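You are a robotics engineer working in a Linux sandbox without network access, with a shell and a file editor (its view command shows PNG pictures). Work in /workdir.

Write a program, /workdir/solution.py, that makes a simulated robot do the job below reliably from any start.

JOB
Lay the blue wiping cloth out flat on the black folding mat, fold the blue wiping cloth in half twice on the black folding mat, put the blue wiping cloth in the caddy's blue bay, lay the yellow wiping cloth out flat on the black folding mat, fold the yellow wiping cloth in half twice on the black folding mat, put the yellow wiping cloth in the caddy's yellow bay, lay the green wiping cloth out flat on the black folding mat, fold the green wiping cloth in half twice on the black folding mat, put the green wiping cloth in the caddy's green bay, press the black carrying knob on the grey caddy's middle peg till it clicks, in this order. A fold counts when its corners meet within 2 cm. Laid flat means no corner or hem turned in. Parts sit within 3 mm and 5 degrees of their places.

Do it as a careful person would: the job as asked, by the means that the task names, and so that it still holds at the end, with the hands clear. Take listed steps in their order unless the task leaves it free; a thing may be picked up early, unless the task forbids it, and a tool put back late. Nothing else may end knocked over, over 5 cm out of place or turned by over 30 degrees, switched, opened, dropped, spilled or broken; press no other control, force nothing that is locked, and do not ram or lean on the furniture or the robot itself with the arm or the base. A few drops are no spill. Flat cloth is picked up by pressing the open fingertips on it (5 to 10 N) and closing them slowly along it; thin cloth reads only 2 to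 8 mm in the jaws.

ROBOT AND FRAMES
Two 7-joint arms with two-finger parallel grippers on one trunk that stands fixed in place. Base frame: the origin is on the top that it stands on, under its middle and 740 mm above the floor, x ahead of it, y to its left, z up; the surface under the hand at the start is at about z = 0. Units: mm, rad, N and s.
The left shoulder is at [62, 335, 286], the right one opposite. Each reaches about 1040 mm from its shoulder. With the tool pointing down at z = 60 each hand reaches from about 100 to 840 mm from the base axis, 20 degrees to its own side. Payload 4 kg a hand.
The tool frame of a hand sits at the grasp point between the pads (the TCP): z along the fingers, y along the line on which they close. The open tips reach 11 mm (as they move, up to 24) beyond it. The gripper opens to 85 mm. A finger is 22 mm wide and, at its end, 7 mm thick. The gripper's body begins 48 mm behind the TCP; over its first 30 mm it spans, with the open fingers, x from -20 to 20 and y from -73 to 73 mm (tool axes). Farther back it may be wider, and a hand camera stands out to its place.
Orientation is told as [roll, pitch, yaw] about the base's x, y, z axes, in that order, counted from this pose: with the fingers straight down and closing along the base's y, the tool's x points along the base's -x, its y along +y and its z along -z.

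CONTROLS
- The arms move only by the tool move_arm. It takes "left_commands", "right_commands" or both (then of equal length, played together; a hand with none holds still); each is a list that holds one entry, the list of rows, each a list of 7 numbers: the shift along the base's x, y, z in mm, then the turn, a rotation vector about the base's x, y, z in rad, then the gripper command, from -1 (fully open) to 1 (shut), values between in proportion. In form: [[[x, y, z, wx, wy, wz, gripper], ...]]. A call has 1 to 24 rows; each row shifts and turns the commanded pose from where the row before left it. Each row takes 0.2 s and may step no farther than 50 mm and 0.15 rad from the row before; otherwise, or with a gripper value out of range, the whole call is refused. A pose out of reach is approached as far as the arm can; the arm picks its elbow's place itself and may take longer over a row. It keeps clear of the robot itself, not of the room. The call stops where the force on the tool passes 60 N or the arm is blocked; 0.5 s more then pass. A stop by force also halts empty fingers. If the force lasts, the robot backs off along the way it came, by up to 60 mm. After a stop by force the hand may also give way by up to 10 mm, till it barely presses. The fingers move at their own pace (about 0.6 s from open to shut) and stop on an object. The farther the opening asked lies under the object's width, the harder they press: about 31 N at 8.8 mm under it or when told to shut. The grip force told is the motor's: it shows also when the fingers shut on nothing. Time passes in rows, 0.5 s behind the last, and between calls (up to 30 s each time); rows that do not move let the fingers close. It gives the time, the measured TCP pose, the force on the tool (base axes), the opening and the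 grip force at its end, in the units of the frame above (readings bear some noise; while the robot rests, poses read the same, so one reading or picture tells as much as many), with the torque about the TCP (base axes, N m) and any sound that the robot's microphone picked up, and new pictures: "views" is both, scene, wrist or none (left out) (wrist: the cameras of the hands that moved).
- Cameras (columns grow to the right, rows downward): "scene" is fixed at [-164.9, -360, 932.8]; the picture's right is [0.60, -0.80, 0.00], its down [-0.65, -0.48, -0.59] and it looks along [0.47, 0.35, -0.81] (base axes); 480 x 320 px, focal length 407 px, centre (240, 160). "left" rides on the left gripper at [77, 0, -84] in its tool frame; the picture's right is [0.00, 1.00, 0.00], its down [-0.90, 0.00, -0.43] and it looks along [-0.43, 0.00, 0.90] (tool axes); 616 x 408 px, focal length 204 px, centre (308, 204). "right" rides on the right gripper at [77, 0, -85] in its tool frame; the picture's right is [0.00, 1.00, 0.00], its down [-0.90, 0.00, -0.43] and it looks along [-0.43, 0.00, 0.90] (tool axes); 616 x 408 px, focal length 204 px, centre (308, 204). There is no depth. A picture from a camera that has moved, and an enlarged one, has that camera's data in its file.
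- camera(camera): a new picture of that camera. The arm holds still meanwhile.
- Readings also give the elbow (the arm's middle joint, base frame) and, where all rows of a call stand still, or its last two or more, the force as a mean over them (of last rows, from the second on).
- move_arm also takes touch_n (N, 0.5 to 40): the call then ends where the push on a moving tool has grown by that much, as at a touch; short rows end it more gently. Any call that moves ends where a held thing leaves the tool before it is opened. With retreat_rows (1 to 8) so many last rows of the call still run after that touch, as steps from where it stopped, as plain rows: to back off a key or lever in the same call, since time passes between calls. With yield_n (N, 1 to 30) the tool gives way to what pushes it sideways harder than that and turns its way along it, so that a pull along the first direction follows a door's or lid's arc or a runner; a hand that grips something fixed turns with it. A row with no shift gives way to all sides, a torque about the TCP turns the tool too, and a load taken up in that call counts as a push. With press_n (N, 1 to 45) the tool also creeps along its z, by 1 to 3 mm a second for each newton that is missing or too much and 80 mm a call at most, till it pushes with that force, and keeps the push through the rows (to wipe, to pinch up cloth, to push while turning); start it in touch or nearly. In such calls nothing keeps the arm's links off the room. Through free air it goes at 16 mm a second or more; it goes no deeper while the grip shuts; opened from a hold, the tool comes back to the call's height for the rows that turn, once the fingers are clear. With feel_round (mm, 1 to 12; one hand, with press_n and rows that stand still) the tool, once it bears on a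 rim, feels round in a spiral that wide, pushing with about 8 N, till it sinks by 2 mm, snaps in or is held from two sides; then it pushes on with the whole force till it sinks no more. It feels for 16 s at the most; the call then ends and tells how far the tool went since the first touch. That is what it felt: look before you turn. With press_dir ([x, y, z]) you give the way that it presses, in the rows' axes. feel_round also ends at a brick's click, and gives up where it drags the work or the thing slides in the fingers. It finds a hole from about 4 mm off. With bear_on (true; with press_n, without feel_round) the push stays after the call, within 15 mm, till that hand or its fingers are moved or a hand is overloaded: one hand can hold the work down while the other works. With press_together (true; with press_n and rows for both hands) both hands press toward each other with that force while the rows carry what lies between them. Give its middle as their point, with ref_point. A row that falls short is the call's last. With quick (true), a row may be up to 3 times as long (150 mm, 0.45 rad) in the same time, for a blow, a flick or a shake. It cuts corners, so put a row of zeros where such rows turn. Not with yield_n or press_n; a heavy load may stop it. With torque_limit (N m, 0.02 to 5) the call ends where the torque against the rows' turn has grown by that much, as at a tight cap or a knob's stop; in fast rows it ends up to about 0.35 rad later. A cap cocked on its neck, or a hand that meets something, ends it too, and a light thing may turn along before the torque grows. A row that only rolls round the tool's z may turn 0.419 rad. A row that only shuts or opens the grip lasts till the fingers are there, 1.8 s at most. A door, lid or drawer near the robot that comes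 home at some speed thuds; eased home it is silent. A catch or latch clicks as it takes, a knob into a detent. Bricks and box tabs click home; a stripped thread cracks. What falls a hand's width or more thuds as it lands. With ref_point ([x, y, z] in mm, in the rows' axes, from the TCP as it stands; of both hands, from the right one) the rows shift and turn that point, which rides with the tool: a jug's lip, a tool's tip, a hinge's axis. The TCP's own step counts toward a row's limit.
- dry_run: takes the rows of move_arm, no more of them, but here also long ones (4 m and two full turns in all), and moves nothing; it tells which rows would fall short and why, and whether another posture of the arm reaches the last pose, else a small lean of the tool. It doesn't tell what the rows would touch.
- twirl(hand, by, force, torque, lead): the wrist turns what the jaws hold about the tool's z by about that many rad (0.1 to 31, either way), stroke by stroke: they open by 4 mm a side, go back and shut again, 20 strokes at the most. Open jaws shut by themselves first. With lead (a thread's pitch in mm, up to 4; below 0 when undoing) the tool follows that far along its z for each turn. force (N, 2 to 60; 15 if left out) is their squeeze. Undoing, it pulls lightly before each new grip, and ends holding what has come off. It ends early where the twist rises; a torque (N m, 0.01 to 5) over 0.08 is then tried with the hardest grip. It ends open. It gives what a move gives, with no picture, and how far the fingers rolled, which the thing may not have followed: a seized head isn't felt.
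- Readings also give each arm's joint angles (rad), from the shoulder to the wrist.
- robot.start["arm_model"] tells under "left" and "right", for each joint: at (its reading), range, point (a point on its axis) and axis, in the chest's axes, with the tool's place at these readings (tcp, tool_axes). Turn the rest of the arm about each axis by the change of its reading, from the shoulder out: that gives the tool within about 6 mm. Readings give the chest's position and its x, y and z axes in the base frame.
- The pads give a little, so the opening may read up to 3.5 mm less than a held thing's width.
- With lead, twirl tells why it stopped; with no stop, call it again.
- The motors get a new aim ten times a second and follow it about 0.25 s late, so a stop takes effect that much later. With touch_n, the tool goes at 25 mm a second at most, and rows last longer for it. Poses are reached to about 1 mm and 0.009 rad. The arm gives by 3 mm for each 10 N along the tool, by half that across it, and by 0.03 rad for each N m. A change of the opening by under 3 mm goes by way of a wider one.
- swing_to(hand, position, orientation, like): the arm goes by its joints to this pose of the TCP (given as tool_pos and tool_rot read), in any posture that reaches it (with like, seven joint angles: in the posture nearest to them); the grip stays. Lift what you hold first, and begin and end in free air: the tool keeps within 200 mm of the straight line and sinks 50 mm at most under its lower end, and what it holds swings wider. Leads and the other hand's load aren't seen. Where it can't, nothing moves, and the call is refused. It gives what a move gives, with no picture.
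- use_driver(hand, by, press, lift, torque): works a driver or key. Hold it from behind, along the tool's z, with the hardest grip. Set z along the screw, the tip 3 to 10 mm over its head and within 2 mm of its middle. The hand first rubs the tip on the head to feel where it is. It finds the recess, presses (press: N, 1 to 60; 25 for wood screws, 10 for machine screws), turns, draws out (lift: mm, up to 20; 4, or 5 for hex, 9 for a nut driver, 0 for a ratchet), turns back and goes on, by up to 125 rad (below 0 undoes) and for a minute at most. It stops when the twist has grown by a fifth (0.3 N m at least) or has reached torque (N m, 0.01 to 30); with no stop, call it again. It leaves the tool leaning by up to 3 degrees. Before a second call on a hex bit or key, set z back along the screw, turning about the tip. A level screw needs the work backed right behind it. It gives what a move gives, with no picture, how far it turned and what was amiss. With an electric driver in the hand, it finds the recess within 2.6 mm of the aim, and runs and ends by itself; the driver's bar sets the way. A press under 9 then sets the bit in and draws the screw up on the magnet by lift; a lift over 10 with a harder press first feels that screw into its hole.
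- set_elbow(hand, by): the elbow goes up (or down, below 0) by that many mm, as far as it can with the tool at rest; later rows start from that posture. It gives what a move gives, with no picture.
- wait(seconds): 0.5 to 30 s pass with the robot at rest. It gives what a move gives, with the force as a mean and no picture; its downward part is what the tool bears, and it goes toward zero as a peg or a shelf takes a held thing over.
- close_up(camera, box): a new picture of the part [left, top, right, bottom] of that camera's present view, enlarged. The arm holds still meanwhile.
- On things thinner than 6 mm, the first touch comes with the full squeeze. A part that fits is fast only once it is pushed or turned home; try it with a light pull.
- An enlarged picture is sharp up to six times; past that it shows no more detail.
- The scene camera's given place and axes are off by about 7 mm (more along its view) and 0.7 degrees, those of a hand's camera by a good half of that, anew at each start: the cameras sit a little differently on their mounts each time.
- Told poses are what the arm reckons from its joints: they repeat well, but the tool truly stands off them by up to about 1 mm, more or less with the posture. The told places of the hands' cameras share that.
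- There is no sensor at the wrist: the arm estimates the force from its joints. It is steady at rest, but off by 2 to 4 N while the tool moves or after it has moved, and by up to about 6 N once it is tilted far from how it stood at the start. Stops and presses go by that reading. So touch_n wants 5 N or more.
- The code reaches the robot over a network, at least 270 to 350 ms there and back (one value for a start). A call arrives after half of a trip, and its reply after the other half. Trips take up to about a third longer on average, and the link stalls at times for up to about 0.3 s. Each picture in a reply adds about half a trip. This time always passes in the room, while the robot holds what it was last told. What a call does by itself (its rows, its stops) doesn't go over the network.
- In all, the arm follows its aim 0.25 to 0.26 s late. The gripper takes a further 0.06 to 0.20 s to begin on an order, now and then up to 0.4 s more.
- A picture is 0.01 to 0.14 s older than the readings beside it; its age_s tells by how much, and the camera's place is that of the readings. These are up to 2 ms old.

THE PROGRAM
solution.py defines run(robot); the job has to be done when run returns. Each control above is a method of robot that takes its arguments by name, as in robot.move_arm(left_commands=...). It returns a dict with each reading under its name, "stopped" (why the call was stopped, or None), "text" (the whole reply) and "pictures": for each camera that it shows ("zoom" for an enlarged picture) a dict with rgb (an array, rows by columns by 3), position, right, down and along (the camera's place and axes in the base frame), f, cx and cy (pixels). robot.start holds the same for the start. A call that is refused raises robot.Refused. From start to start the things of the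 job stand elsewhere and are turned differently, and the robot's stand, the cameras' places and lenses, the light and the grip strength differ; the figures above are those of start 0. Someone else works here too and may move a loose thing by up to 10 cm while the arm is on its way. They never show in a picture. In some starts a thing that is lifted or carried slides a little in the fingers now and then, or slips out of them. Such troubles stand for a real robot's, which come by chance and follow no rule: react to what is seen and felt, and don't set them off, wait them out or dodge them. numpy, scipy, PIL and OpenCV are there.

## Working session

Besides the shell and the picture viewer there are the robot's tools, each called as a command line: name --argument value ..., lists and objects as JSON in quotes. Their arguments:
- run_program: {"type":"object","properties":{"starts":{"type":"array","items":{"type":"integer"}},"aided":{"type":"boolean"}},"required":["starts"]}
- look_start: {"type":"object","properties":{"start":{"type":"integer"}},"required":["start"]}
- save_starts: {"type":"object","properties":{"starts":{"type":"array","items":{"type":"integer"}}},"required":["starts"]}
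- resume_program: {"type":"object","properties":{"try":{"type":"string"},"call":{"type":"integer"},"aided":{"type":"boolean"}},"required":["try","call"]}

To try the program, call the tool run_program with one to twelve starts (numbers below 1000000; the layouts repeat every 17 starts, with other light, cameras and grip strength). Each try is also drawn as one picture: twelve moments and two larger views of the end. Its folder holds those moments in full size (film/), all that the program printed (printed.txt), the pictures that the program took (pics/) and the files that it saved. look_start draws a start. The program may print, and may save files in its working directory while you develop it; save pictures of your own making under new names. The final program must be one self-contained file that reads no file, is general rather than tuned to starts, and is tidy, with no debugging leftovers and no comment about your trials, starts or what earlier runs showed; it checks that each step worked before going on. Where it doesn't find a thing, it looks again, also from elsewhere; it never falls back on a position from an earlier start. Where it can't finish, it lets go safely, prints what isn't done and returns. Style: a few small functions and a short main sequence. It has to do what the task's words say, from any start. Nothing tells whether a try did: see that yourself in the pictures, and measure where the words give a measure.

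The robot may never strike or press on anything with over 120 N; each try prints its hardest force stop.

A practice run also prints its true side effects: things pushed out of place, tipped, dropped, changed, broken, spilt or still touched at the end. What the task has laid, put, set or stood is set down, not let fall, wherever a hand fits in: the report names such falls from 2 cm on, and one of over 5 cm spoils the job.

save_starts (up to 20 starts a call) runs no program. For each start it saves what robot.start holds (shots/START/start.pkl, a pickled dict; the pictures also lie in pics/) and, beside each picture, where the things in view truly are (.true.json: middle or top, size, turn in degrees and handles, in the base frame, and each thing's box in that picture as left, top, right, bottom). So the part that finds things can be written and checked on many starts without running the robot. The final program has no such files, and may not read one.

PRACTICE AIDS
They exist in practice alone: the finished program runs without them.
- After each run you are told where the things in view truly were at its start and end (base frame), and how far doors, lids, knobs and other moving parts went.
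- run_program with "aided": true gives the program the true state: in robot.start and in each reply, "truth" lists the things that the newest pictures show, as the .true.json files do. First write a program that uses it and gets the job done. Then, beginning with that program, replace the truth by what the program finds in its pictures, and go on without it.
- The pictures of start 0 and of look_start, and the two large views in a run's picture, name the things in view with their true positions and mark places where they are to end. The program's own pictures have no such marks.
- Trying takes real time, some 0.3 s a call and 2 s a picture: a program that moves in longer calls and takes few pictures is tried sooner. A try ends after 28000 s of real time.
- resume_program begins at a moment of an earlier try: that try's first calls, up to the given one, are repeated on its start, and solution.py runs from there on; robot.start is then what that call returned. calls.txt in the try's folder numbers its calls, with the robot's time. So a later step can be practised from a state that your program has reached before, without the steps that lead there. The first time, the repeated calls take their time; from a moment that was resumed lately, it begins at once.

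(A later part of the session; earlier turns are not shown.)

```bash
cd /workdir && ls && wc -l src/*
```

```text
__pycache__
dev
pics
runs
shots
solution.py
src
start0
v
  180 src/a_hands.py
  200 src/b_see.py
  123 src/c_look.py
  320 src/d_cloth.py
  118 src/e_fold.py
   89 src/f_knob.py
 1030 total
```

```bash
cd /workdir && cat src/a_hands.py src/e_fold.py
```

```text
"""Lays out, folds and stows three wiping cloths, then presses the carrying knob onto the caddy."""
import itertools
import re

import cv2
import numpy as np
from scipy.ndimage import gaussian_filter1d
from scipy.spatial.transform import Rotation

HANDS = ("left", "right")
SIGN = {"left": 1, "right": -1}
SHOULDER = {hand: np.array([62.0, 335.0 * SIGN[hand], 286.0]) for hand in HANDS}
TIP = 24.0  # from the grasp point to the shut fingertips
WRIST = 334.0  # from the fingertips to the wrist joint
NEAREST = 256.0  # how near the wrist can come to its shoulder
LEFTMOST = 298.0  # a wrist farther left than this brings the elbow to the room's wall
CAMERA = np.array([-77.0, 0.0, 109.0])  # a hand's camera from its fingertips, at yaw 0
CAMERA_AXES = np.array([[0, 1, 0], [0.903, 0, 0.43], [0.43, 0, -0.903]])
SIDE = 245.0  # of a cloth
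WALL = 38.0  # height of the caddy's walls
HUES = {"blue": (195, 240), "yellow": (40, 70), "green": (105, 165)}
X, Y = np.eye(2)
QUARTER = np.pi / 2


class Failed(Exception):
    """A step could not be done."""


def length(vector):
    return np.linalg.norm(vector, axis=-1)


def unit(vector):
    return vector / max(length(vector), 1e-9)


def cross(a, b):
    return a[..., 0] * b[..., 1] - a[..., 1] * b[..., 0]


def across(vector):
    return np.array([-vector[1], vector[0]])


def bearing(vector):
    return np.arctan2(vector[1], vector[0])


def heading(angle):
    return np.array([np.cos(angle), np.sin(angle)])


# ---------------------------------------------------------------- moving
# A pose is [x, y, z of the fingertips, yaw, lean along x, lean along y, gap between the fingers].

def attitude(pose):
    return Rotation.from_rotvec([pose[5], -pose[4], 0]) * Rotation.from_euler("z", pose[3])


def behind(pose, distance):
    """The point on the tool's axis that far behind the fingertips."""
    return pose[:3] + attitude(pose).apply([0, 0, distance])


def within_reach(hand, pose):
    """The pose, leaning as far as it must to keep the wrist from the wall and the shoulder."""
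    pose = pose.copy()
    while behind(pose, WRIST)[1] > LEFTMOST:
        pose[5] += 0.005
    while length(behind(pose, WRIST) - SHOULDER[hand]) < NEAREST:
        pose[4:6] += 0.005 * unit(SHOULDER[hand][:2] - pose[:2])
    return pose


def wrist_turn(hand, place, yaw):
    """How far the wrist is from the start of its one full turn."""
    return SIGN[hand] * (yaw - bearing(place - SHOULDER[hand][:2])) % (2 * np.pi)


def wrist_yaw(hand, place, yaw):
    """The same yaw, counted within the wrist's one full turn."""
    return bearing(place - SHOULDER[hand][:2]) + SIGN[hand] * wrist_turn(hand, place, yaw)


class Hands:
    """Moves the hands through poses and takes pictures with their cameras."""

    def __init__(self, robot):
        self.robot, self.reading, self.clicked = robot, robot.start, False
        self.aim = {hand: np.array([0, 0, 0, 0, 0, 0, 85.0]) for hand in HANDS}
        self.aim = {hand: self.measured(hand) for hand in HANDS}
        self.camera_error = {hand: np.zeros(3) for hand in HANDS}

    def measured(self, hand):
        turn = Rotation.from_euler("xyz", self.reading[hand + "_tool_rot"])
        axis = turn.apply([0, 0, -1])
        lean = unit(axis[:2]) * np.arccos(min(1.0, -axis[2]))
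        yaw = (Rotation.from_rotvec([-lean[1], lean[0], 0]) * turn).as_rotvec()[2]
        yaw += 2 * np.pi * np.round((self.aim[hand][3] - yaw) / (2 * np.pi))
        return np.r_[self.reading[hand + "_tool_pos"] + TIP * axis, yaw, lean, self.aim[hand][6]]

    def place(self, hand):
        return self.aim[hand][:2].copy()

    def opening(self, hand):
        return self.reading[hand + "_opening"]

    def holding(self, which):
        return all(self.opening(hand) > 0.35 and self.reading[hand + "_finger_force"] > 0.45 for hand in which)

    def to(self, hand, place=None, z=None, yaw=None, lean=None, gap=None):
        """The hand's pose with some of its parts replaced."""
        pose = self.aim[hand].copy()
        for part, value in ((slice(0, 2), place), (2, z), (3, yaw), (slice(4, 6), lean), (6, gap)):
            if value is not None:
                pose[part] = value
        return pose

    def move(self, paths, step=45.0, least=1, **options):
        """Takes each hand through its list of poses, in rows of at most step mm."""
        fast = step > 50
        tracks = {hand: [self.measured(hand)] for hand in paths}
        for goals in zip(*paths.values()):
            legs = np.array([goal - tracks[hand][-1] for hand, goal in zip(paths, goals)])
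            turn = (abs(legs[:, 3]) + length(legs[:, 4:6])).max() / (0.3 if fast else 0.11)
            count = int(np.ceil(max(least, turn, length(legs[:, :3]).max() / step)))
            for hand, goal in zip(paths, goals):
                tracks[hand] += list(np.linspace(tracks[hand][-1], goal, count + 1)[1:])
        rows = {}
        for hand, track in tracks.items():
            track = track[:1] + [within_reach(hand, pose) for pose in track[1:]]
            rows[hand + "_commands"] = [
                np.r_[behind(b, TIP) - behind(a, TIP), (attitude(b) * attitude(a).inv()).as_rotvec(),
                      np.clip(1 - b[6] / 42.5, -1, 1)].tolist() for a, b in zip(track, track[1:])]
        for first in range(0, len(track) - 1, 24):
            part = {name: [every[first:first + 24]] for name, every in rows.items()}
            self.reading = self.robot.move_arm(**part, **options, **({"quick": True} if fast else {}))
            self.clicked |= bool(re.search(r"heard:.*(snap|click)", self.reading["text"]))
            if self.reading["stopped"]:
                break
        arrived = True
        for hand in paths:
            self.aim[hand] = paths[hand][-1].copy()
            reached = self.measured(hand)[:3]
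            if "press_n" in options or self.reading["stopped"] or length(reached - self.aim[hand][:3]) > 12:
                self.aim[hand][:3], arrived = reached, False
        return arrived

    def swing(self, hand, place, z, yaw):
        """Goes there by the joints, with the elbow up."""
        like = [-SIGN[hand] * bearing(place - SHOULDER[hand][:2]), 0.4, 0, 1.6, 0, 1.2,
                np.pi - wrist_turn(hand, place, yaw)]
        goal = self.to(hand, place, z, wrist_yaw(hand, place, yaw), lean=0)
        pose = within_reach(hand, goal)
        self.reading = self.robot.swing_to(hand=hand, position=behind(pose, TIP).tolist(),
                                           orientation=attitude(pose).as_euler("xyz").tolist(),
                                           like=[float(angle) for angle in like])
        self.aim[hand] = goal

    def travel(self, hand, place, z, yaw, gap=None, lean=0):
        """Takes a hand there, by its joints if it has far to turn or its elbow has sunk."""
        yaw, joints = wrist_yaw(hand, place, yaw), self.reading[hand + "_joint angles"]
        roll = abs(np.pi - wrist_turn(hand, place, yaw) - joints[6])
        if max(abs(yaw - self.aim[hand][3]), roll - 0.8) > 1.2 or abs(joints[4]) > 0.45 or abs(joints[2]) > 1.2:
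            self.swing(hand, place, max(z, 150), yaw)
        goal = self.to(hand, place, z, yaw, lean, gap)
        if not np.allclose(goal, self.aim[hand]):
            self.move({hand: [goal]}, step=80 if max(place[1], self.aim[hand][1]) < 330 else 30)

    def picture(self, hand, point, radius):
        """An enlarged picture of what lies within radius of a point."""
        pose = self.measured(hand)
        square = point + radius * np.array([[1, 1, 0], [1, -1, 0], [-1, 1, 0], [-1, -1, 0]])
        rays = (attitude(pose).inv().apply(square - pose[:3]) - CAMERA) @ CAMERA_AXES.T
        pixels = np.clip((308, 204) + 204 * rays[:, :2] / np.maximum(rays[:, 2:], 1), 0, (616, 408))
        box = [int(edge) for edge in np.r_[pixels.min(0), pixels.max(0)]]
        picture = dict(self.robot.close_up(camera=hand, box=box)["pictures"]["zoom"])
        picture["position"] = picture["position"] - attitude(pose).apply(self.camera_error[hand])
        return picture


# ---------------------------------------------------------------- folding and stowing

def see_folded(bench, colour, size):
    """The folded cloth's rectangle, if it has the size that an even fold gives."""
    tag(colour + '_fold')  #D
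    box = bench.see_cloth(colour, radius=160).box
    dbg('FOLDED', box.size, box.filled, box.angle, box.centre); tr('folded'); tag('')  #D
    if abs(box.size - size).max() > 18 or box.filled < 0.88:
        raise Failed(f"a fold of the {colour} cloth is uneven")
    return box


def fold(hands, spots, way, gap, lean=np.zeros(2)):
    """Lifts the cloth by both ends of a middle line, so that its halves hang together, and lays it down."""
    hover(hands, spots, gap, lean)
    pinch(hands, HANDS)
    drop = (SIDE + 3 - gap) / 2
    carry(hands, {hand: [hands.to(hand, z=drop + 24)] for hand in HANDS}, 15)
    tr('up'); dbg('HELD', [hands.opening(h) for h in HANDS])  #D
    drape(hands, {hand: hands.place(hand) + 45 * way for hand in HANDS}, way, drop, V['drag'])
    let_go(hands, HANDS, gap)


def fold_twice(hands, bench, colour, corners):
    near, far = corners[1:3].mean(0), corners[[0, 3]].mean(0)
    along = unit(far - near)
    dbg('ACT fold', V['drag'], V['gap'], V['half'])  #D
    fold(hands, {"left": (near + 22 * along, bearing(along)), "right": (far - 22 * along, bearing(-along))},
         across(along), 44)
    strip = see_folded(bench, colour, (SIDE + 4, SIDE / 2))
    along, side = strip.axes
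    fold(hands, {hand: (strip.centre + SIGN[hand] * V['half'] * side, bearing(-SIGN[hand] * side)) for hand in HANDS},
         along, V['gap'], 0.145 * side)
    return see_folded(bench, colour, (SIDE / 2, SIDE / 2))


def stow(hands, bench, colour, pack, label):
    """Takes the folded cloth by the loop of its last fold and draws it over the bay's wall into the bay."""
    def at(place, z, **more):
        return hands.to("left", place, z, **more)

    along = pack.axes[0]
    loop = pack.centre + (pack.size[0] / 2 - V['bite']) * along
    dbg('ACT stow', V['bite'], V['z3'])  #D
    hover(hands, {"left": (loop, pack.angle + QUARTER)}, 34)
    hands.move({"left": [at(loop, 35), at(loop, V['z3']), at(loop, V['z3'], gap=0)]}, least=3)
    dbg('PINCHED', hands.opening('left'), hands.reading['left_finger_force'], hands.reading['left_contact_force'])  #D
    carry(hands, {"left": [at(loop - 25 * along, 70), at(loop - 70 * along, 165)]}, 20)
    tr('up3')  #D
    before = label.centre - 110 * label.axes[0]
    carry(hands, {"left": [at(before, 165)]}, 30)
    tag(colour + '_held')  #D
    label = bench.see_bay(colour, around(before, -90), 165)
    tag('')  #D
    course = ((-104, 160), (-102, 147), (-55, 98), (-5, 60), (30, 32), (50, 12))
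    path = [at(label.centre + x * label.axes[0], z, yaw=label.angle + QUARTER) for x, z in course]
    carry(hands, {"left": path[:1]}, 15)
    carry(hands, {"left": path[1:]}, 15)
    let_go(hands, ["left"], 20)
    return label


def check_stowed(hands, colour, label):
    """The folded cloth must cover the label, lettering and all, and stand out little beyond it."""
    tag(colour + '_bay')  #D
    plan = Plan(look(hands, "left", label.centre, 130, height=240, turned=1), label.centre, 130, z=10)
    mask = plan.coloured(colour)
    rings, covered = plan.outlines(mask, 5000), mask[label.holds(plan.points, -8)].mean()
    tr('bay'); tag('')  #D
    if rings: dbg('STOWED', Box(rings[0]).size, Box(rings[0]).filled, Box(rings[0]).centre - label.centre, covered, Cloth(plan, rings[0]).roughness(label.centre, 90))  #D
    if not (rings and covered > 0.97 and label.holds(rings[0], 22).all() and Box(rings[0]).size.max() < 142):
        raise Failed(f"the {colour} cloth does not lie folded in its bay")


def take_from_caddy(hands, bench, colour, chance):
    """Brings a cloth that lies badly in or on the caddy back to the mat."""
    park(hands, "right")
    for _ in range(5):
        tag(colour + '_back')  #D
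        plan = Plan(look(hands, "left", bench.caddy, 200, turned=1), bench.caddy, 170, z=10)
        tag('')  #D
        mask, local = plan.coloured(colour), (plan.points - bench.caddy) @ bench.axes.T
        off_label = abs(local - bench.bays[colour]).max(2)
        strays = mask & (off_label > 68)
        if strays.sum() < 900 and mask[off_label < 52].mean() < 0.93:
            return
        room = np.minimum(cv2.distanceTransform(np.uint8(mask), cv2.DIST_L2, 3), 22) ** 4 * (1 + 4 * strays)
        room = np.float64(room * (abs(abs(local) - 82) < (48, 60)).all(2)).ravel() + 1e-9
        place = chance.choice(plan.points.reshape(-1, 2), p=room / room.sum())
        try:
            hover(hands, {"left": (place, QUARTER)}, 44)
            hands.move({"left": [hands.to("left", z=5)]}, step=5, touch_n=6)
            pinch(hands, ["left"], hands.aim["left"][2])
            carry(hands, {"left": [hands.to("left", z=290), hands.to("left", bench.work - 100 * X, 290)]}, 30)
            drape(hands, {"left": bench.work + 60 * X}, X, 170, 0, 20)
        except Failed:
            pass
        set_down(hands)


def put_away(hands, bench, colour, chance):
    """Lays one cloth flat, folds it and stows it, beginning anew if a step goes wrong."""
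    for _ in range(V['tries']):
        try:
            corners = lay_flat(hands, bench, colour, chance)
            vary_fold()  #D
            fold_twice(hands, bench, colour, corners)
            label = clear_bay(hands, bench, colour)
            pack = see_folded(bench, colour, (SIDE / 2, SIDE / 2))
            return check_stowed(hands, colour, stow(hands, bench, colour, pack, label))
        except (Failed, hands.robot.Refused) as trouble:
            dbg('FAILED', trouble)  #D
            reason = trouble
            set_down(hands)
            take_from_caddy(hands, bench, colour, chance)
    raise Failed(reason)
```

```bash
cd /workdir && cat src/c_look.py src/d_cloth.py
```

```text
# ---------------------------------------------------------------- looking about

def look(hands, hand, centre, radius, level=0.0, height=306.0, turned=None, aside=0.0):
    """A picture from nearly straight above a place."""
    yaw = SIGN[hand] * (QUARTER * turned if turned else np.clip(SIGN[hand] * hands.aim[hand][3], 0.9, 4.75))
    hands.travel(hand, centre + heading(yaw) * (77 - 0.3 * radius) + aside * X, height, yaw)
    return hands.picture(hand, np.r_[centre, level], radius)


def search(what, places, find):
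    """Looks at one place after the other till the thing is found."""
    for place in places:
        found = find(np.array(place, float))
        if found is not None:
            return found
    raise Failed(f"{what} was not found")


def around(centre, reach):
    return [centre + reach * way for way in (0, X, -X, -Y, 0.3 * Y)]


def park(hands, hand):
    """Takes an empty hand up and to its own side of the work."""
    place, shoulder = np.array([420.0, 200.0 if hand == "left" else -400.0]), SHOULDER[hand][:2]
    if hands.aim[hand][2] < 100:
        hands.move({hand: [hands.to(hand, z=110)]})
    if length(hands.place("left") - hands.place("right")) < 190:
        hands.move({hand: [hands.to(hand, hands.place(hand) + 130 * SIGN[hand] * Y)]})
    if SIGN[hand] * (place - hands.place(hand))[1] > 1:
        yaw = hands.aim[hand][3] + bearing(place - shoulder) - bearing(hands.place(hand) - shoulder)
        hands.travel(hand, place, 200, yaw)


def calibrate(hands, hand, centre, radius, level, height, find):
    """Sees one thing from three poses, which tells how the camera sits on the hand."""
    terms, places = [], []
    for turned, aside in ((3, 0), (1, 0.35 * height), (1, -0.35 * height)):
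        picture = look(hands, hand, centre, radius, level, height, turned, aside)
        found, eye = find(picture), picture["position"]
        if found is None:
            return None
        slope = (found - eye[:2]) / (eye[2] - level)
        terms.append(np.c_[np.eye(2), np.c_[np.eye(2), slope] @ attitude(hands.measured(hand)).as_matrix()])
        places.append(found)
    solution = np.linalg.lstsq(np.vstack(terms), np.concatenate(places), rcond=None)[0]
    dbg('CALIB', hand, np.round(solution, 1).tolist().__str__())  #D
    if length(solution[2:]) > 30:
        return None
    hands.camera_error[hand] += solution[2:]
    return solution[:2]


class Bench:
    """Where the mat and the caddy stand."""

    def __init__(self, hands):
        self.hands = hands
        hands.swing("left", np.array([420.0, 220.0]), 280, QUARTER)
        hands.swing("right", np.array([400.0, -200.0]), 306, -QUARTER)
        tag('mat')  #D
        rough = search("the mat", around(np.array([340.0, -100.0]), 90), self.see_mat)
        middle = search("the mat's middle", around(rough.centre, 20), lambda place: calibrate(
            hands, "right", place, 220, 2, 306, lambda picture: getattr(find_mat(picture, place), "centre", None)))
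        self.mat = search("the mat", around(middle, 20), self.see_mat)
        self.work = self.mat.centre + np.clip([360, -85] - self.mat.centre, -12, [25, 10])
        dbg('MAT', self.mat.centre, self.mat.size)  #D
        park(hands, "right")
        tag('caddy')  #D
        self.caddy = search("the caddy", around(np.array([360.0, 220.0]), 80), self.see_caddy)
        search("the peg", around(self.caddy, 10), lambda place: calibrate(
            hands, "left", place, 40, WALL, 130, lambda picture: find_peg(picture, place, 40)))

    def see_mat(self, place):
        return find_mat(look(self.hands, "right", place, 240, turned=1), place)

    def see_caddy(self, place):
        """The caddy's middle, which lies between the two bays that are farthest apart."""
        plan = Plan(look(self.hands, "left", place, 240, turned=1), place)
        labels = [find_label(plan, colour) for colour in HUES]
        if None in labels:
            return None
        pairs = itertools.combinations([label.centre for label in labels], 2)
        middle = np.mean(max(pairs, key=lambda pair: length(pair[0] - pair[1])), axis=0)
        self.bays = {colour: label.axes @ (label.centre - middle) for colour, label in zip(HUES, labels)}
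        self.axes = labels[0].axes
        return middle

    def see_bay(self, colour, places, height=306.0):
        """A bay's label, which also tells where the caddy stands by now."""
        label = search(f"the {colour} bay", places, lambda place: find_label(
            Plan(look(self.hands, "left", place, 220, height=height, turned=1), place), colour))
        self.caddy, self.axes = label.centre - self.bays[colour] @ label.axes, label.axes
        return label

    def see_knob(self):
        """The knob, found from afar and then measured from near by."""
        def find(place):
            rough = find_knob(look(self.hands, "left", place, 230, turned=1), place, 230)
            return None if rough is None else find_knob(look(self.hands, "left", rough, 55, 51, 150, 1), rough, 55)

        park(self.hands, "right")
        return search("the knob", around(self.caddy + 40 * X, 120), find)

    def see_peg(self):
        self.caddy = search("the peg", around(self.caddy, 70), lambda place: find_peg(
            look(self.hands, "left", place, 50, WALL, 130, 1), place, 50))
        return self.caddy

    def see_cloth(self, colour, place=None, radius=200):
        """The cloth, wherever it lies outside the caddy."""
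        def find(place, radius=240, again=True):
            plan = Plan(look(self.hands, "right", place, radius), place, radius + 20)
            outside = abs(plan.points - self.caddy).max(2) > 160
            rings = plan.outlines(plan.coloured(colour) & outside, 1500)
            cloth = Cloth(plan, rings[0]) if rings else None
            return find(cloth.centre, again=False) if cloth and again and not cloth.whole else cloth

        park(self.hands, "left")
        elsewhere = around(self.mat.centre - 280 * Y, 100) + around(self.mat.centre, 100)
        return find(self.work if place is None else place, radius) or search(f"the {colour} cloth", elsewhere, find)


# ---------------------------------------------------------------- handling cloth

def hover(hands, spots, gap, lean=np.zeros(2)):
    """Brings each hand over its spot (place, yaw); the left turns first and then comes in from its side."""
    for hand in HANDS:
        if hand not in spots or (hand == "left" and len(spots) == 2):
            park(hands, hand)
    for hand in sorted(spots, reverse=True):
        place, yaw = spots[hand]
        if hand == "left" and len(spots) == 2:
            hands.travel(hand, np.array([place[0], max(place[1], spots["right"][0][1] + 260)]), 150, yaw, gap, -lean)
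            hands.move({hand: [hands.to(hand, place, 90)]})
        else:
            hands.travel(hand, place, 90, yaw, gap, lean)


def closing_yaw(hand, place, way):
    """The handier of the two yaws at which the fingers close along that way."""
    return min(bearing(across(way)), bearing(-across(way)), key=lambda yaw: abs(wrist_turn(hand, place, yaw) - 2.8))


def knead(hands, which, gaps, z=4.0, drift=np.zeros(2)):
    """Presses the fingertips on what lies under them and takes them slowly through these gaps."""
    steps = [hands.aim[which[0]][6]] * 2
    for gap in gaps + 2 * gaps[-1:]:
        steps += [*np.linspace(steps[-1], gap, round(abs(gap - steps[-1]) / 7) + 1)[1:], gap]
    heights = z - np.maximum(13.5 * (np.array(steps) / 85) ** 2.7 - min(steps[0], 2), 0)  # open fingers are shorter
    hands.move({hand: [hands.to(hand, z=heights[0] + up) for up in (20, 0)] for hand in which}, step=35, least=2)
    hands.move({hand: [hands.to(hand, hands.place(hand) + gap * drift + row % 2 * 1.5 * heading(hands.aim[hand][3]),
                                heights[row], gap=gap) for row, gap in enumerate(steps)] for hand in which}, press_n=7)


def pinch(hands, which, z=4.0):
    knead(hands, which, [0], z)
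    dbg('PINCHED', [hands.opening(h) for h in which], [hands.reading[h + '_finger_force'] for h in which])  #D
    if not hands.holding(which):
        raise Failed("the fingers did not get the cloth")


def carry(hands, paths, step):
    if not hands.move(paths, step=step) or not hands.holding(paths):
        dbg('LOST', [hands.opening(h) for h in paths], [hands.reading[h + '_finger_force'] for h in paths])  #D
        raise Failed("a hand lost its hold or was stopped on the way")


def drape(hands, ends, way, drop, drag, end_z=10.0):
    """Lowers what hangs by drop from the fingertips while drawing it along, to end at these places."""
    course = [(drop + 43 + drag, drop + 18), (drop - 7 + drag, drop - 6), (0.4 * drop + 8 + 0.7 * drag, 0.7 * drop - 4),
              (0.1 * drop + 8 + 0.2 * drag, 0.35 * drop), (0, end_z)]
    paths = {hand: [hands.to(hand, end - way * back, z) for back, z in course] for hand, end in ends.items()}
    carry(hands, {hand: path[:1] for hand, path in paths.items()}, 22)
    carry(hands, {hand: path[1:] for hand, path in paths.items()}, 20)


def let_go(hands, which, gap=44):
    """Opens the fingers and takes them up."""
    hands.move({hand: [hands.to(hand, z=hands.aim[hand][2] + up, gap=gap) for up in (2, 30, 100)] for hand in which},
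               least=3)


def set_down(hands):
    """After a step went wrong: lowers whatever is still held and lets go of it."""
    busy = [hand for hand in HANDS if hands.aim[hand][6] < 1]
    high = [hand for hand in busy if hands.aim[hand][2] > 25]
    if any(hands.holding([hand]) for hand in high):
        hands.move({hand: [hands.to(hand, z=min(70, hands.aim[hand][2]))] for hand in high}, step=30)
        hands.move({hand: [hands.to(hand, z=20)] for hand in high}, step=5, touch_n=8)
    if busy:
        let_go(hands, busy)


# ---------------------------------------------------------------- laying out flat

def clearance(poses):
    """The room between two upright hands, each given as (x, y, yaw)."""
    discs = np.array([[0, 0, 55], [0, 52, 18], [0, -52, 18], [-82, 0, 22]])
    a, b = (pose[:2] + discs[:, :2] @ [heading(pose[2]), across(heading(pose[2]))] for pose in poses)
    return (length(a[:, None] - b) - discs[:, 2:] - discs[:, 2]).min()


def plan_lift(bench, grips, way):
    """For an edge in each hand: the cost and the courses that bring the hands side by side, ready to draw that way."""
    spots = {hand: grip[0] for hand, grip in grips.items()}
    chord, middle = spots["left"] - spots["right"], (spots["left"] + spots["right"]) / 2
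    turn = np.arctan2(chord[0], chord[1])
    if abs(turn) > 1.85 or any(length(spots[hand] - SHOULDER[hand][:2]) > 700 for hand in HANDS):
        return None
    parts = np.linspace(0, 1, 5)
    middles = np.linspace(middle, bench.work - 60 * way, 5)
    halves = heading(bearing(chord) + parts * turn).T * length(chord) / 2
    options = {hand: [] for hand in HANDS}
    for hand, skew, flip in itertools.product(HANDS, (0, 0.3, -0.3, 0.6, -0.6), (0, np.pi)):
        edge, places = bearing(grips[hand][1]), middles + SIGN[hand] * halves
        untwist = (bearing(across(way)) - edge - turn + np.pi) % (2 * np.pi) - np.pi
        yaws = wrist_yaw(hand, spots[hand], edge + skew + flip) + parts * (turn + np.clip(untwist, -1, 1))
        visited = np.r_[places, [places[-1] - 180 * way, places[-1] + 160 * way]] - SHOULDER[hand][:2]
        wrist = SIGN[hand] * (np.r_[yaws, yaws[-1], yaws[-1]] - bearing(visited.T))
        lean = within_reach(hand, np.r_[spots[hand], 0, 0, 0, 0, 0])[4:6]
        tilt = abs(cross(heading(yaws[0]), lean))
        if abs(wrist - np.pi).max() < np.pi - 0.3 and tilt < 0.12 and length(lean) < 0.4:
            options[hand].append((abs(skew) + 6 * tilt + 0.05 * abs(wrist[0] - 2.2), np.c_[places, yaws]))
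    pairs = sorted(itertools.product(*options.values()), key=lambda pair: pair[0][0] + pair[1][0])
    for (cost_left, left), (cost_right, right) in pairs:
        if min(map(clearance, zip(left, right))) > 14:
            return cost_left + cost_right + 0.3 * abs(turn), way, {"left": left, "right": right}
    return None


def likely_hems(cloth):
    """Stretches of the outline, as (promise, first point, last point), that may be one hem of the cloth."""
    count = len(cloth.ring)
    for first, last in itertools.permutations(cloth.corners, 2):
        distance, arc = length(first.point - last.point), (last.index - first.index) % count
        full = np.interp(distance, (152, 215, 236), (0, 0.45, 1))
        fits = 0.03 if distance > SIDE + 12 else 0.2 + 1.8 * min(1, distance / arc) ** 14 * full
        if 140 < arc < 0.55 * count:
            yield (first.trust + 0.05) * (last.trust + 0.05) * fits, first.index + 21, first.index + arc - 21
    for corner, arc in itertools.product(cloth.corners, (150, -150, 175, -175, 200, -200)):
        straight = length(cloth.ring[(corner.index + arc) % count] - corner.point) / abs(arc)
        promise = (corner.trust + 0.05) * 0.35 * min(straight, 1) ** 6 * np.sqrt(abs(arc) / 200)
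        yield promise, *sorted((corner.index + 21 * np.sign(arc), corner.index + arc))


def choose_lift(bench, cloth, held_last, chance):
    """The most promising lift that the hands can do, as (way, courses, length between the hands if it shows)."""
    best, least = None, 0.015 if cloth.spread < 0.42 and len(held_last) != 1 else 0.0005
    for promise, first, last in sorted(likely_hems(cloth), reverse=True):
        grips = cloth.grip(first), cloth.grip(last)
        promise *= (1, 0.6, 0.05 if cloth.spread < 0.85 else 0.3)[sum(any(length(place - old) < 55 for old in held_last) for place, _ in grips)]
        if promise < least or min(abs(place - bench.caddy).max() for place, _ in grips) < 205:
            continue
        for order, way in ((grips, -X), (grips[::-1], X)):
            lift = plan_lift(bench, dict(zip(HANDS, order)), way)
            worth = lift and promise * np.exp(-0.4 * lift[0]) * chance.uniform(0.7, 1)
            if lift and worth > least:
                span = length(grips[0][0] - grips[1][0])
                best, least = (way, lift[2], span if span > max(190, 0.95 * (last - first)) else None), worth
                note = promise, lift[0], grips[0][0], grips[1][0], span, last - first  #D
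    if best: dbg('PAIR', *note)  #D
    return best


def shake(hands):
    swings = (50, -50, 50, -50, 50, -50, 50, -50, -50, 50, 50, 0, 0, 0, 0, 0)
    carry(hands, {hand: [hands.to(hand, hands.place(hand) + swing * X) for swing in swings] for hand in HANDS}, 125)


def lift_and_lay(hands, bench, way, courses, span):
    """Lifts the cloth by two points of an edge, lays it out and tells where it let go.

    The lower hem lands beside the mat, whose edge then catches and opens whatever is tucked under."""
    hover(hands, {hand: (course[0, :2], course[0, 2]) for hand, course in courses.items()}, 44)
    pinch(hands, HANDS)
    carry(hands, {hand: [hands.to(hand, pose[:2], z, pose[2]) for pose, z in zip(course, (110, 200, 250, 275, 285))]
                  for hand, course in courses.items()}, 35)
    if span is None:
        hands.move({hand: [hands.to(hand, bench.work - 60 * way + SIGN[hand] * 135 * Y)] for hand in HANDS},
                   step=4, touch_n=5)
        span = length(hands.place("left") - hands.place("right")) - 6
    dbg('SPAN', span, way); tr('up')  #D
    if span > 260 and hands.holding(["right"]):
        let_go(hands, ["left"])
        park(hands, "left")
        return trail(hands, bench)
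    if V['shake']:  #D
        shake(hands)
    landing = (bench.mat.centre - bench.work) @ way - bench.mat.size[0] / 2 - 50
    for course in ([(landing, 245), (landing, 200)],
                   [(landing + 65, 150), (landing + 135, 90), (landing + 185, 52), (65, 35), (100, V['endz'])]):
        carry(hands, {hand: [hands.to(hand, bench.work + ahead * way + SIGN[hand] * span / 2 * Y, z)
                             for ahead, z in course] for hand in HANDS}, 22)
    let_go(hands, HANDS)
    return [hands.place(hand) for hand in HANDS]


def trail(hands, bench):
    """Lets the cloth hang from the right hand and draws it out slantwise over the mat."""
    way = unit(Y - X)
    end, place = bench.work + 135 * way, hands.place("right")
    turn = np.clip(wrist_turn("right", place, hands.aim["right"][3]), 1.2, 5)
    carry(hands, {"right": [hands.to("right", z=max(200, hands.aim["right"][2])),
                            hands.to("right", end - 310 * way, 350, 0.5 - turn)]}, 35)
    drape(hands, {"right": end}, way, 290, -20, 8)
    let_go(hands, ["right"])
    return [end]


def draw_onto_mat(hands, bench, cloth, chance):
    """Takes the cloth by one corner; slides it onto the mat, or lays it anew if it is there already."""
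    toward = np.zeros(2) if bench.mat.holds(cloth.centre, -20) else unit(bench.work - cloth.centre)

    def promise(choice):
        place, way = cloth.grip(choice[1])
        lean = within_reach("right", np.r_[place, 0, 0, 0, 0, 0])[4:6]
        awkward = 6 * abs(cross(way, lean)) + length(lean) + 3 * (abs(place - bench.caddy).max() < 205)
        return choice[0] + (place - cloth.centre) @ toward / 150 - awkward + chance.uniform(0, 0.3)

    choices = [(corner.trust, corner.index + side) for corner in cloth.corners for side in (21, -21)]
    place, way = cloth.grip(max(choices + [(0.1, index) for index in range(0, len(cloth.ring), 30)], key=promise)[1])
    hover(hands, {"right": (place, closing_yaw("right", place, across(way)))}, 44)
    pinch(hands, ["right"], 3)
    if not toward.any():
        return trail(hands, bench)
    end = bench.work + 105 * toward
    yaw = np.clip(hands.aim["right"][3], -5, -0.3)
    carry(hands, {"right": [hands.to("right", place + 20 * toward, V['low']), hands.to("right", end - 20 * toward, V['low'], yaw),
                            hands.to("right", end, 12, yaw)]}, 25)
    let_go(hands, ["right"])
    return [end]


def smooth(hands, bench, corners, goals):
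    """Presses on the tips of two opposite corners with the shut fingers and strokes them to their places."""
    def on_mat(corner):
        places = corner.front + np.arange(11, 120)[:, None] * corner.inward
        return places[bench.mat.holds(places, -3).argmax()]

    pairs = dict(zip(HANDS, sorted(zip(corners, goals), key=lambda pair: -pair[1][1])))
    hover(hands, {hand: (on_mat(corner), SIGN[hand] * QUARTER) for hand, (corner, _) in pairs.items()}, 0)
    hands.move({hand: [hands.to(hand, z=25), hands.to(hand, z=5)] for hand in HANDS}, step=35, least=2)
    hands.move({hand: [hands.to(hand), hands.to(hand, hands.place(hand) + goal - corner.ideal - corner.inward)]
                for hand, (corner, goal) in pairs.items()}, step=8, least=3, press_n=6)
    hands.move({hand: [hands.to(hand, z=110)] for hand in HANDS})


def open_flap(hands, bench, corner, on_top):
    """Opens a corner that is turned in, and presses its crease flat.

    A flap on top is swept out by one finger while the other pins the cloth. A small one underneath is scooped up,
    and stays behind when the fingers open again."""
    fold, inward, depth = corner.front, corner.inward, np.clip(corner.missing, 14, 30)
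    hand = "left" if fold[1] > bench.work[1] + 60 else "right"
    yaw = closing_yaw(hand, fold, inward)
    if on_top:
        hover(hands, {hand: (fold + (depth + 20) * inward, yaw)}, 0, -0.05 * inward)
        knead(hands, [hand], [min(2 * depth + 28, 80)], drift=-inward / 2)
    else:
        hover(hands, {hand: (fold + inward, yaw)}, 32)
        knead(hands, [hand], [8, 36])
    hands.move({hand: [hands.to(hand, z=30)] + [hands.to(hand, fold, z, gap=0) for z in (30, 30, 9, 2, 2, 60)]},
               least=2)


class Square:
    """A cloth that lies nearly open: its corners, matched to their places on the mat."""

    def __init__(self, bench, cloth, corners):
        self.goals = bench.work + SIDE / 2 * np.array([[1, 1], [-1, 1], [-1, -1], [1, -1]]) @ bench.mat.axes
        self.corners = min((corners[k:] + corners[:k] for k in range(4)),
                           key=lambda order: length([corner.ideal for corner in order] - self.goals).sum())
        self.points = points = np.array([corner.ideal for corner in self.corners])
        self.dent = cloth.dent(corners)
        sides, diagonals = length(points - np.roll(points, 1, 0)), length(points[:2] - points[2:])
        self.misses = length(points - self.goals).reshape(2, 2).sum(0) - diagonals
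        self.placed = (sides.min() > SIDE - 9 and diagonals.min() > 1.414 * SIDE - 10 and abs(cloth.box.angle) < 0.15
                       and bench.mat.holds(cloth.ring, -4).all() and all(corner.sharp for corner in corners))
        self.flat = self.placed and cloth.spread > 0.96 and self.dent[0] < 6
        dbg('SQUARE', sum(c.sharp for c in corners), sides, diagonals, length(points - self.goals), cloth.spread, cloth.creases[:, 2].max(), 'dent', self.dent[0], [c.feat for c in self.corners])  #D

    def untucked(self, cloth, held):
        """Whether nothing seems to lie underneath, where pressing would crease it, after a lay by these points."""
        def clean(hem, slack):
            corners = [self.corners[slot] for slot in hem]
            return (length(corners[0].ideal - corners[1].ideal) > SIDE - slack
                    and all(corner.sharp or cloth.shows_flap(corner) for corner in corners))

        order = np.argsort(length(self.points - np.mean(held, axis=0)))
        return cloth.spread > 0.88 and clean(order[2:], 11) and (clean(order[:2], 16) or length(held[0] - held[-1]) > 187)


def touch_up(hands, bench, cloth, square, done, chance):
    """Does the next thing that a nearly open cloth needs, if any is left; done lists what it has had so far."""
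    blunt = [slot for slot, corner in enumerate(square.corners) if not corner.sharp]
    for slot in blunt:
        corner, had = square.corners[slot], [deed for deed, slots in done if slot in slots]
        shows = cloth.shows_flap(corner)
        if had[-1:] == ["smoothed"] or (not had and shows and corner.missing > 12):
            cures = ["swept", "scooped"] if shows or chance.random() < 0.2 else ["scooped", "swept"]
            cure = next((cure for cure in cures if cure not in had), None)
            if not cure or (cure == "scooped" and corner.missing > 13):
                return False
            done.append((cure, [slot]))
            dbg('ACT', 'top' if cure == 'swept' else 'under', slot, int(corner.missing), int(shows))  #D
            open_flap(hands, bench, corner, cure == "swept")
            return True
    if len(done) > 11 or [deed for deed, _ in done[-3:]] == 3 * ["smoothed"]:
        return False
    first = max((0, 1), key=lambda k: square.misses[k] + 25 * (k in blunt or k + 2 in blunt)
                - 200 * (done[-1:] == [("smoothed", [k, k + 2])]))
    done.append(("smoothed", [first, first + 2]))
    dbg('ACT smooth', first)  #D
    smooth(hands, bench, square.corners[first::2], square.goals[first::2])
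    return True


def lay_flat(hands, bench, colour, chance):
    """Works on the cloth till it lies flat and square on the mat, and returns its corners."""
    done, held = [], []
    for _ in range(V['rounds']):
        tag(colour + '_see', colour)  #D
        cloth = bench.see_cloth(colour)
        corners = cloth.square()
        tr('see'); vary_lay(); tag('')  #D
        square = corners and Square(bench, cloth, corners)
        if square and square.flat:
            return square.points
        try:
            ready = square and (done or not held or square.untucked(cloth, held))
            if ready and touch_up(hands, bench, cloth, square, done, chance):
                continue
            lift = bench.mat.holds(cloth.centre, 10) and choose_lift(bench, cloth, [] if done else held, chance)
            dbg('ACT', *(('lift', V['endz'], V['shake']) if lift else ('draw', V['low'])))  #D
            done = []
            held = lift_and_lay(hands, bench, *lift) if lift else draw_onto_mat(hands, bench, cloth, chance)
        except (Failed, hands.robot.Refused) as trouble:
            dbg('FAILED', trouble)  #D
            set_down(hands)
    raise Failed(f"the {colour} cloth would not lie flat")
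```

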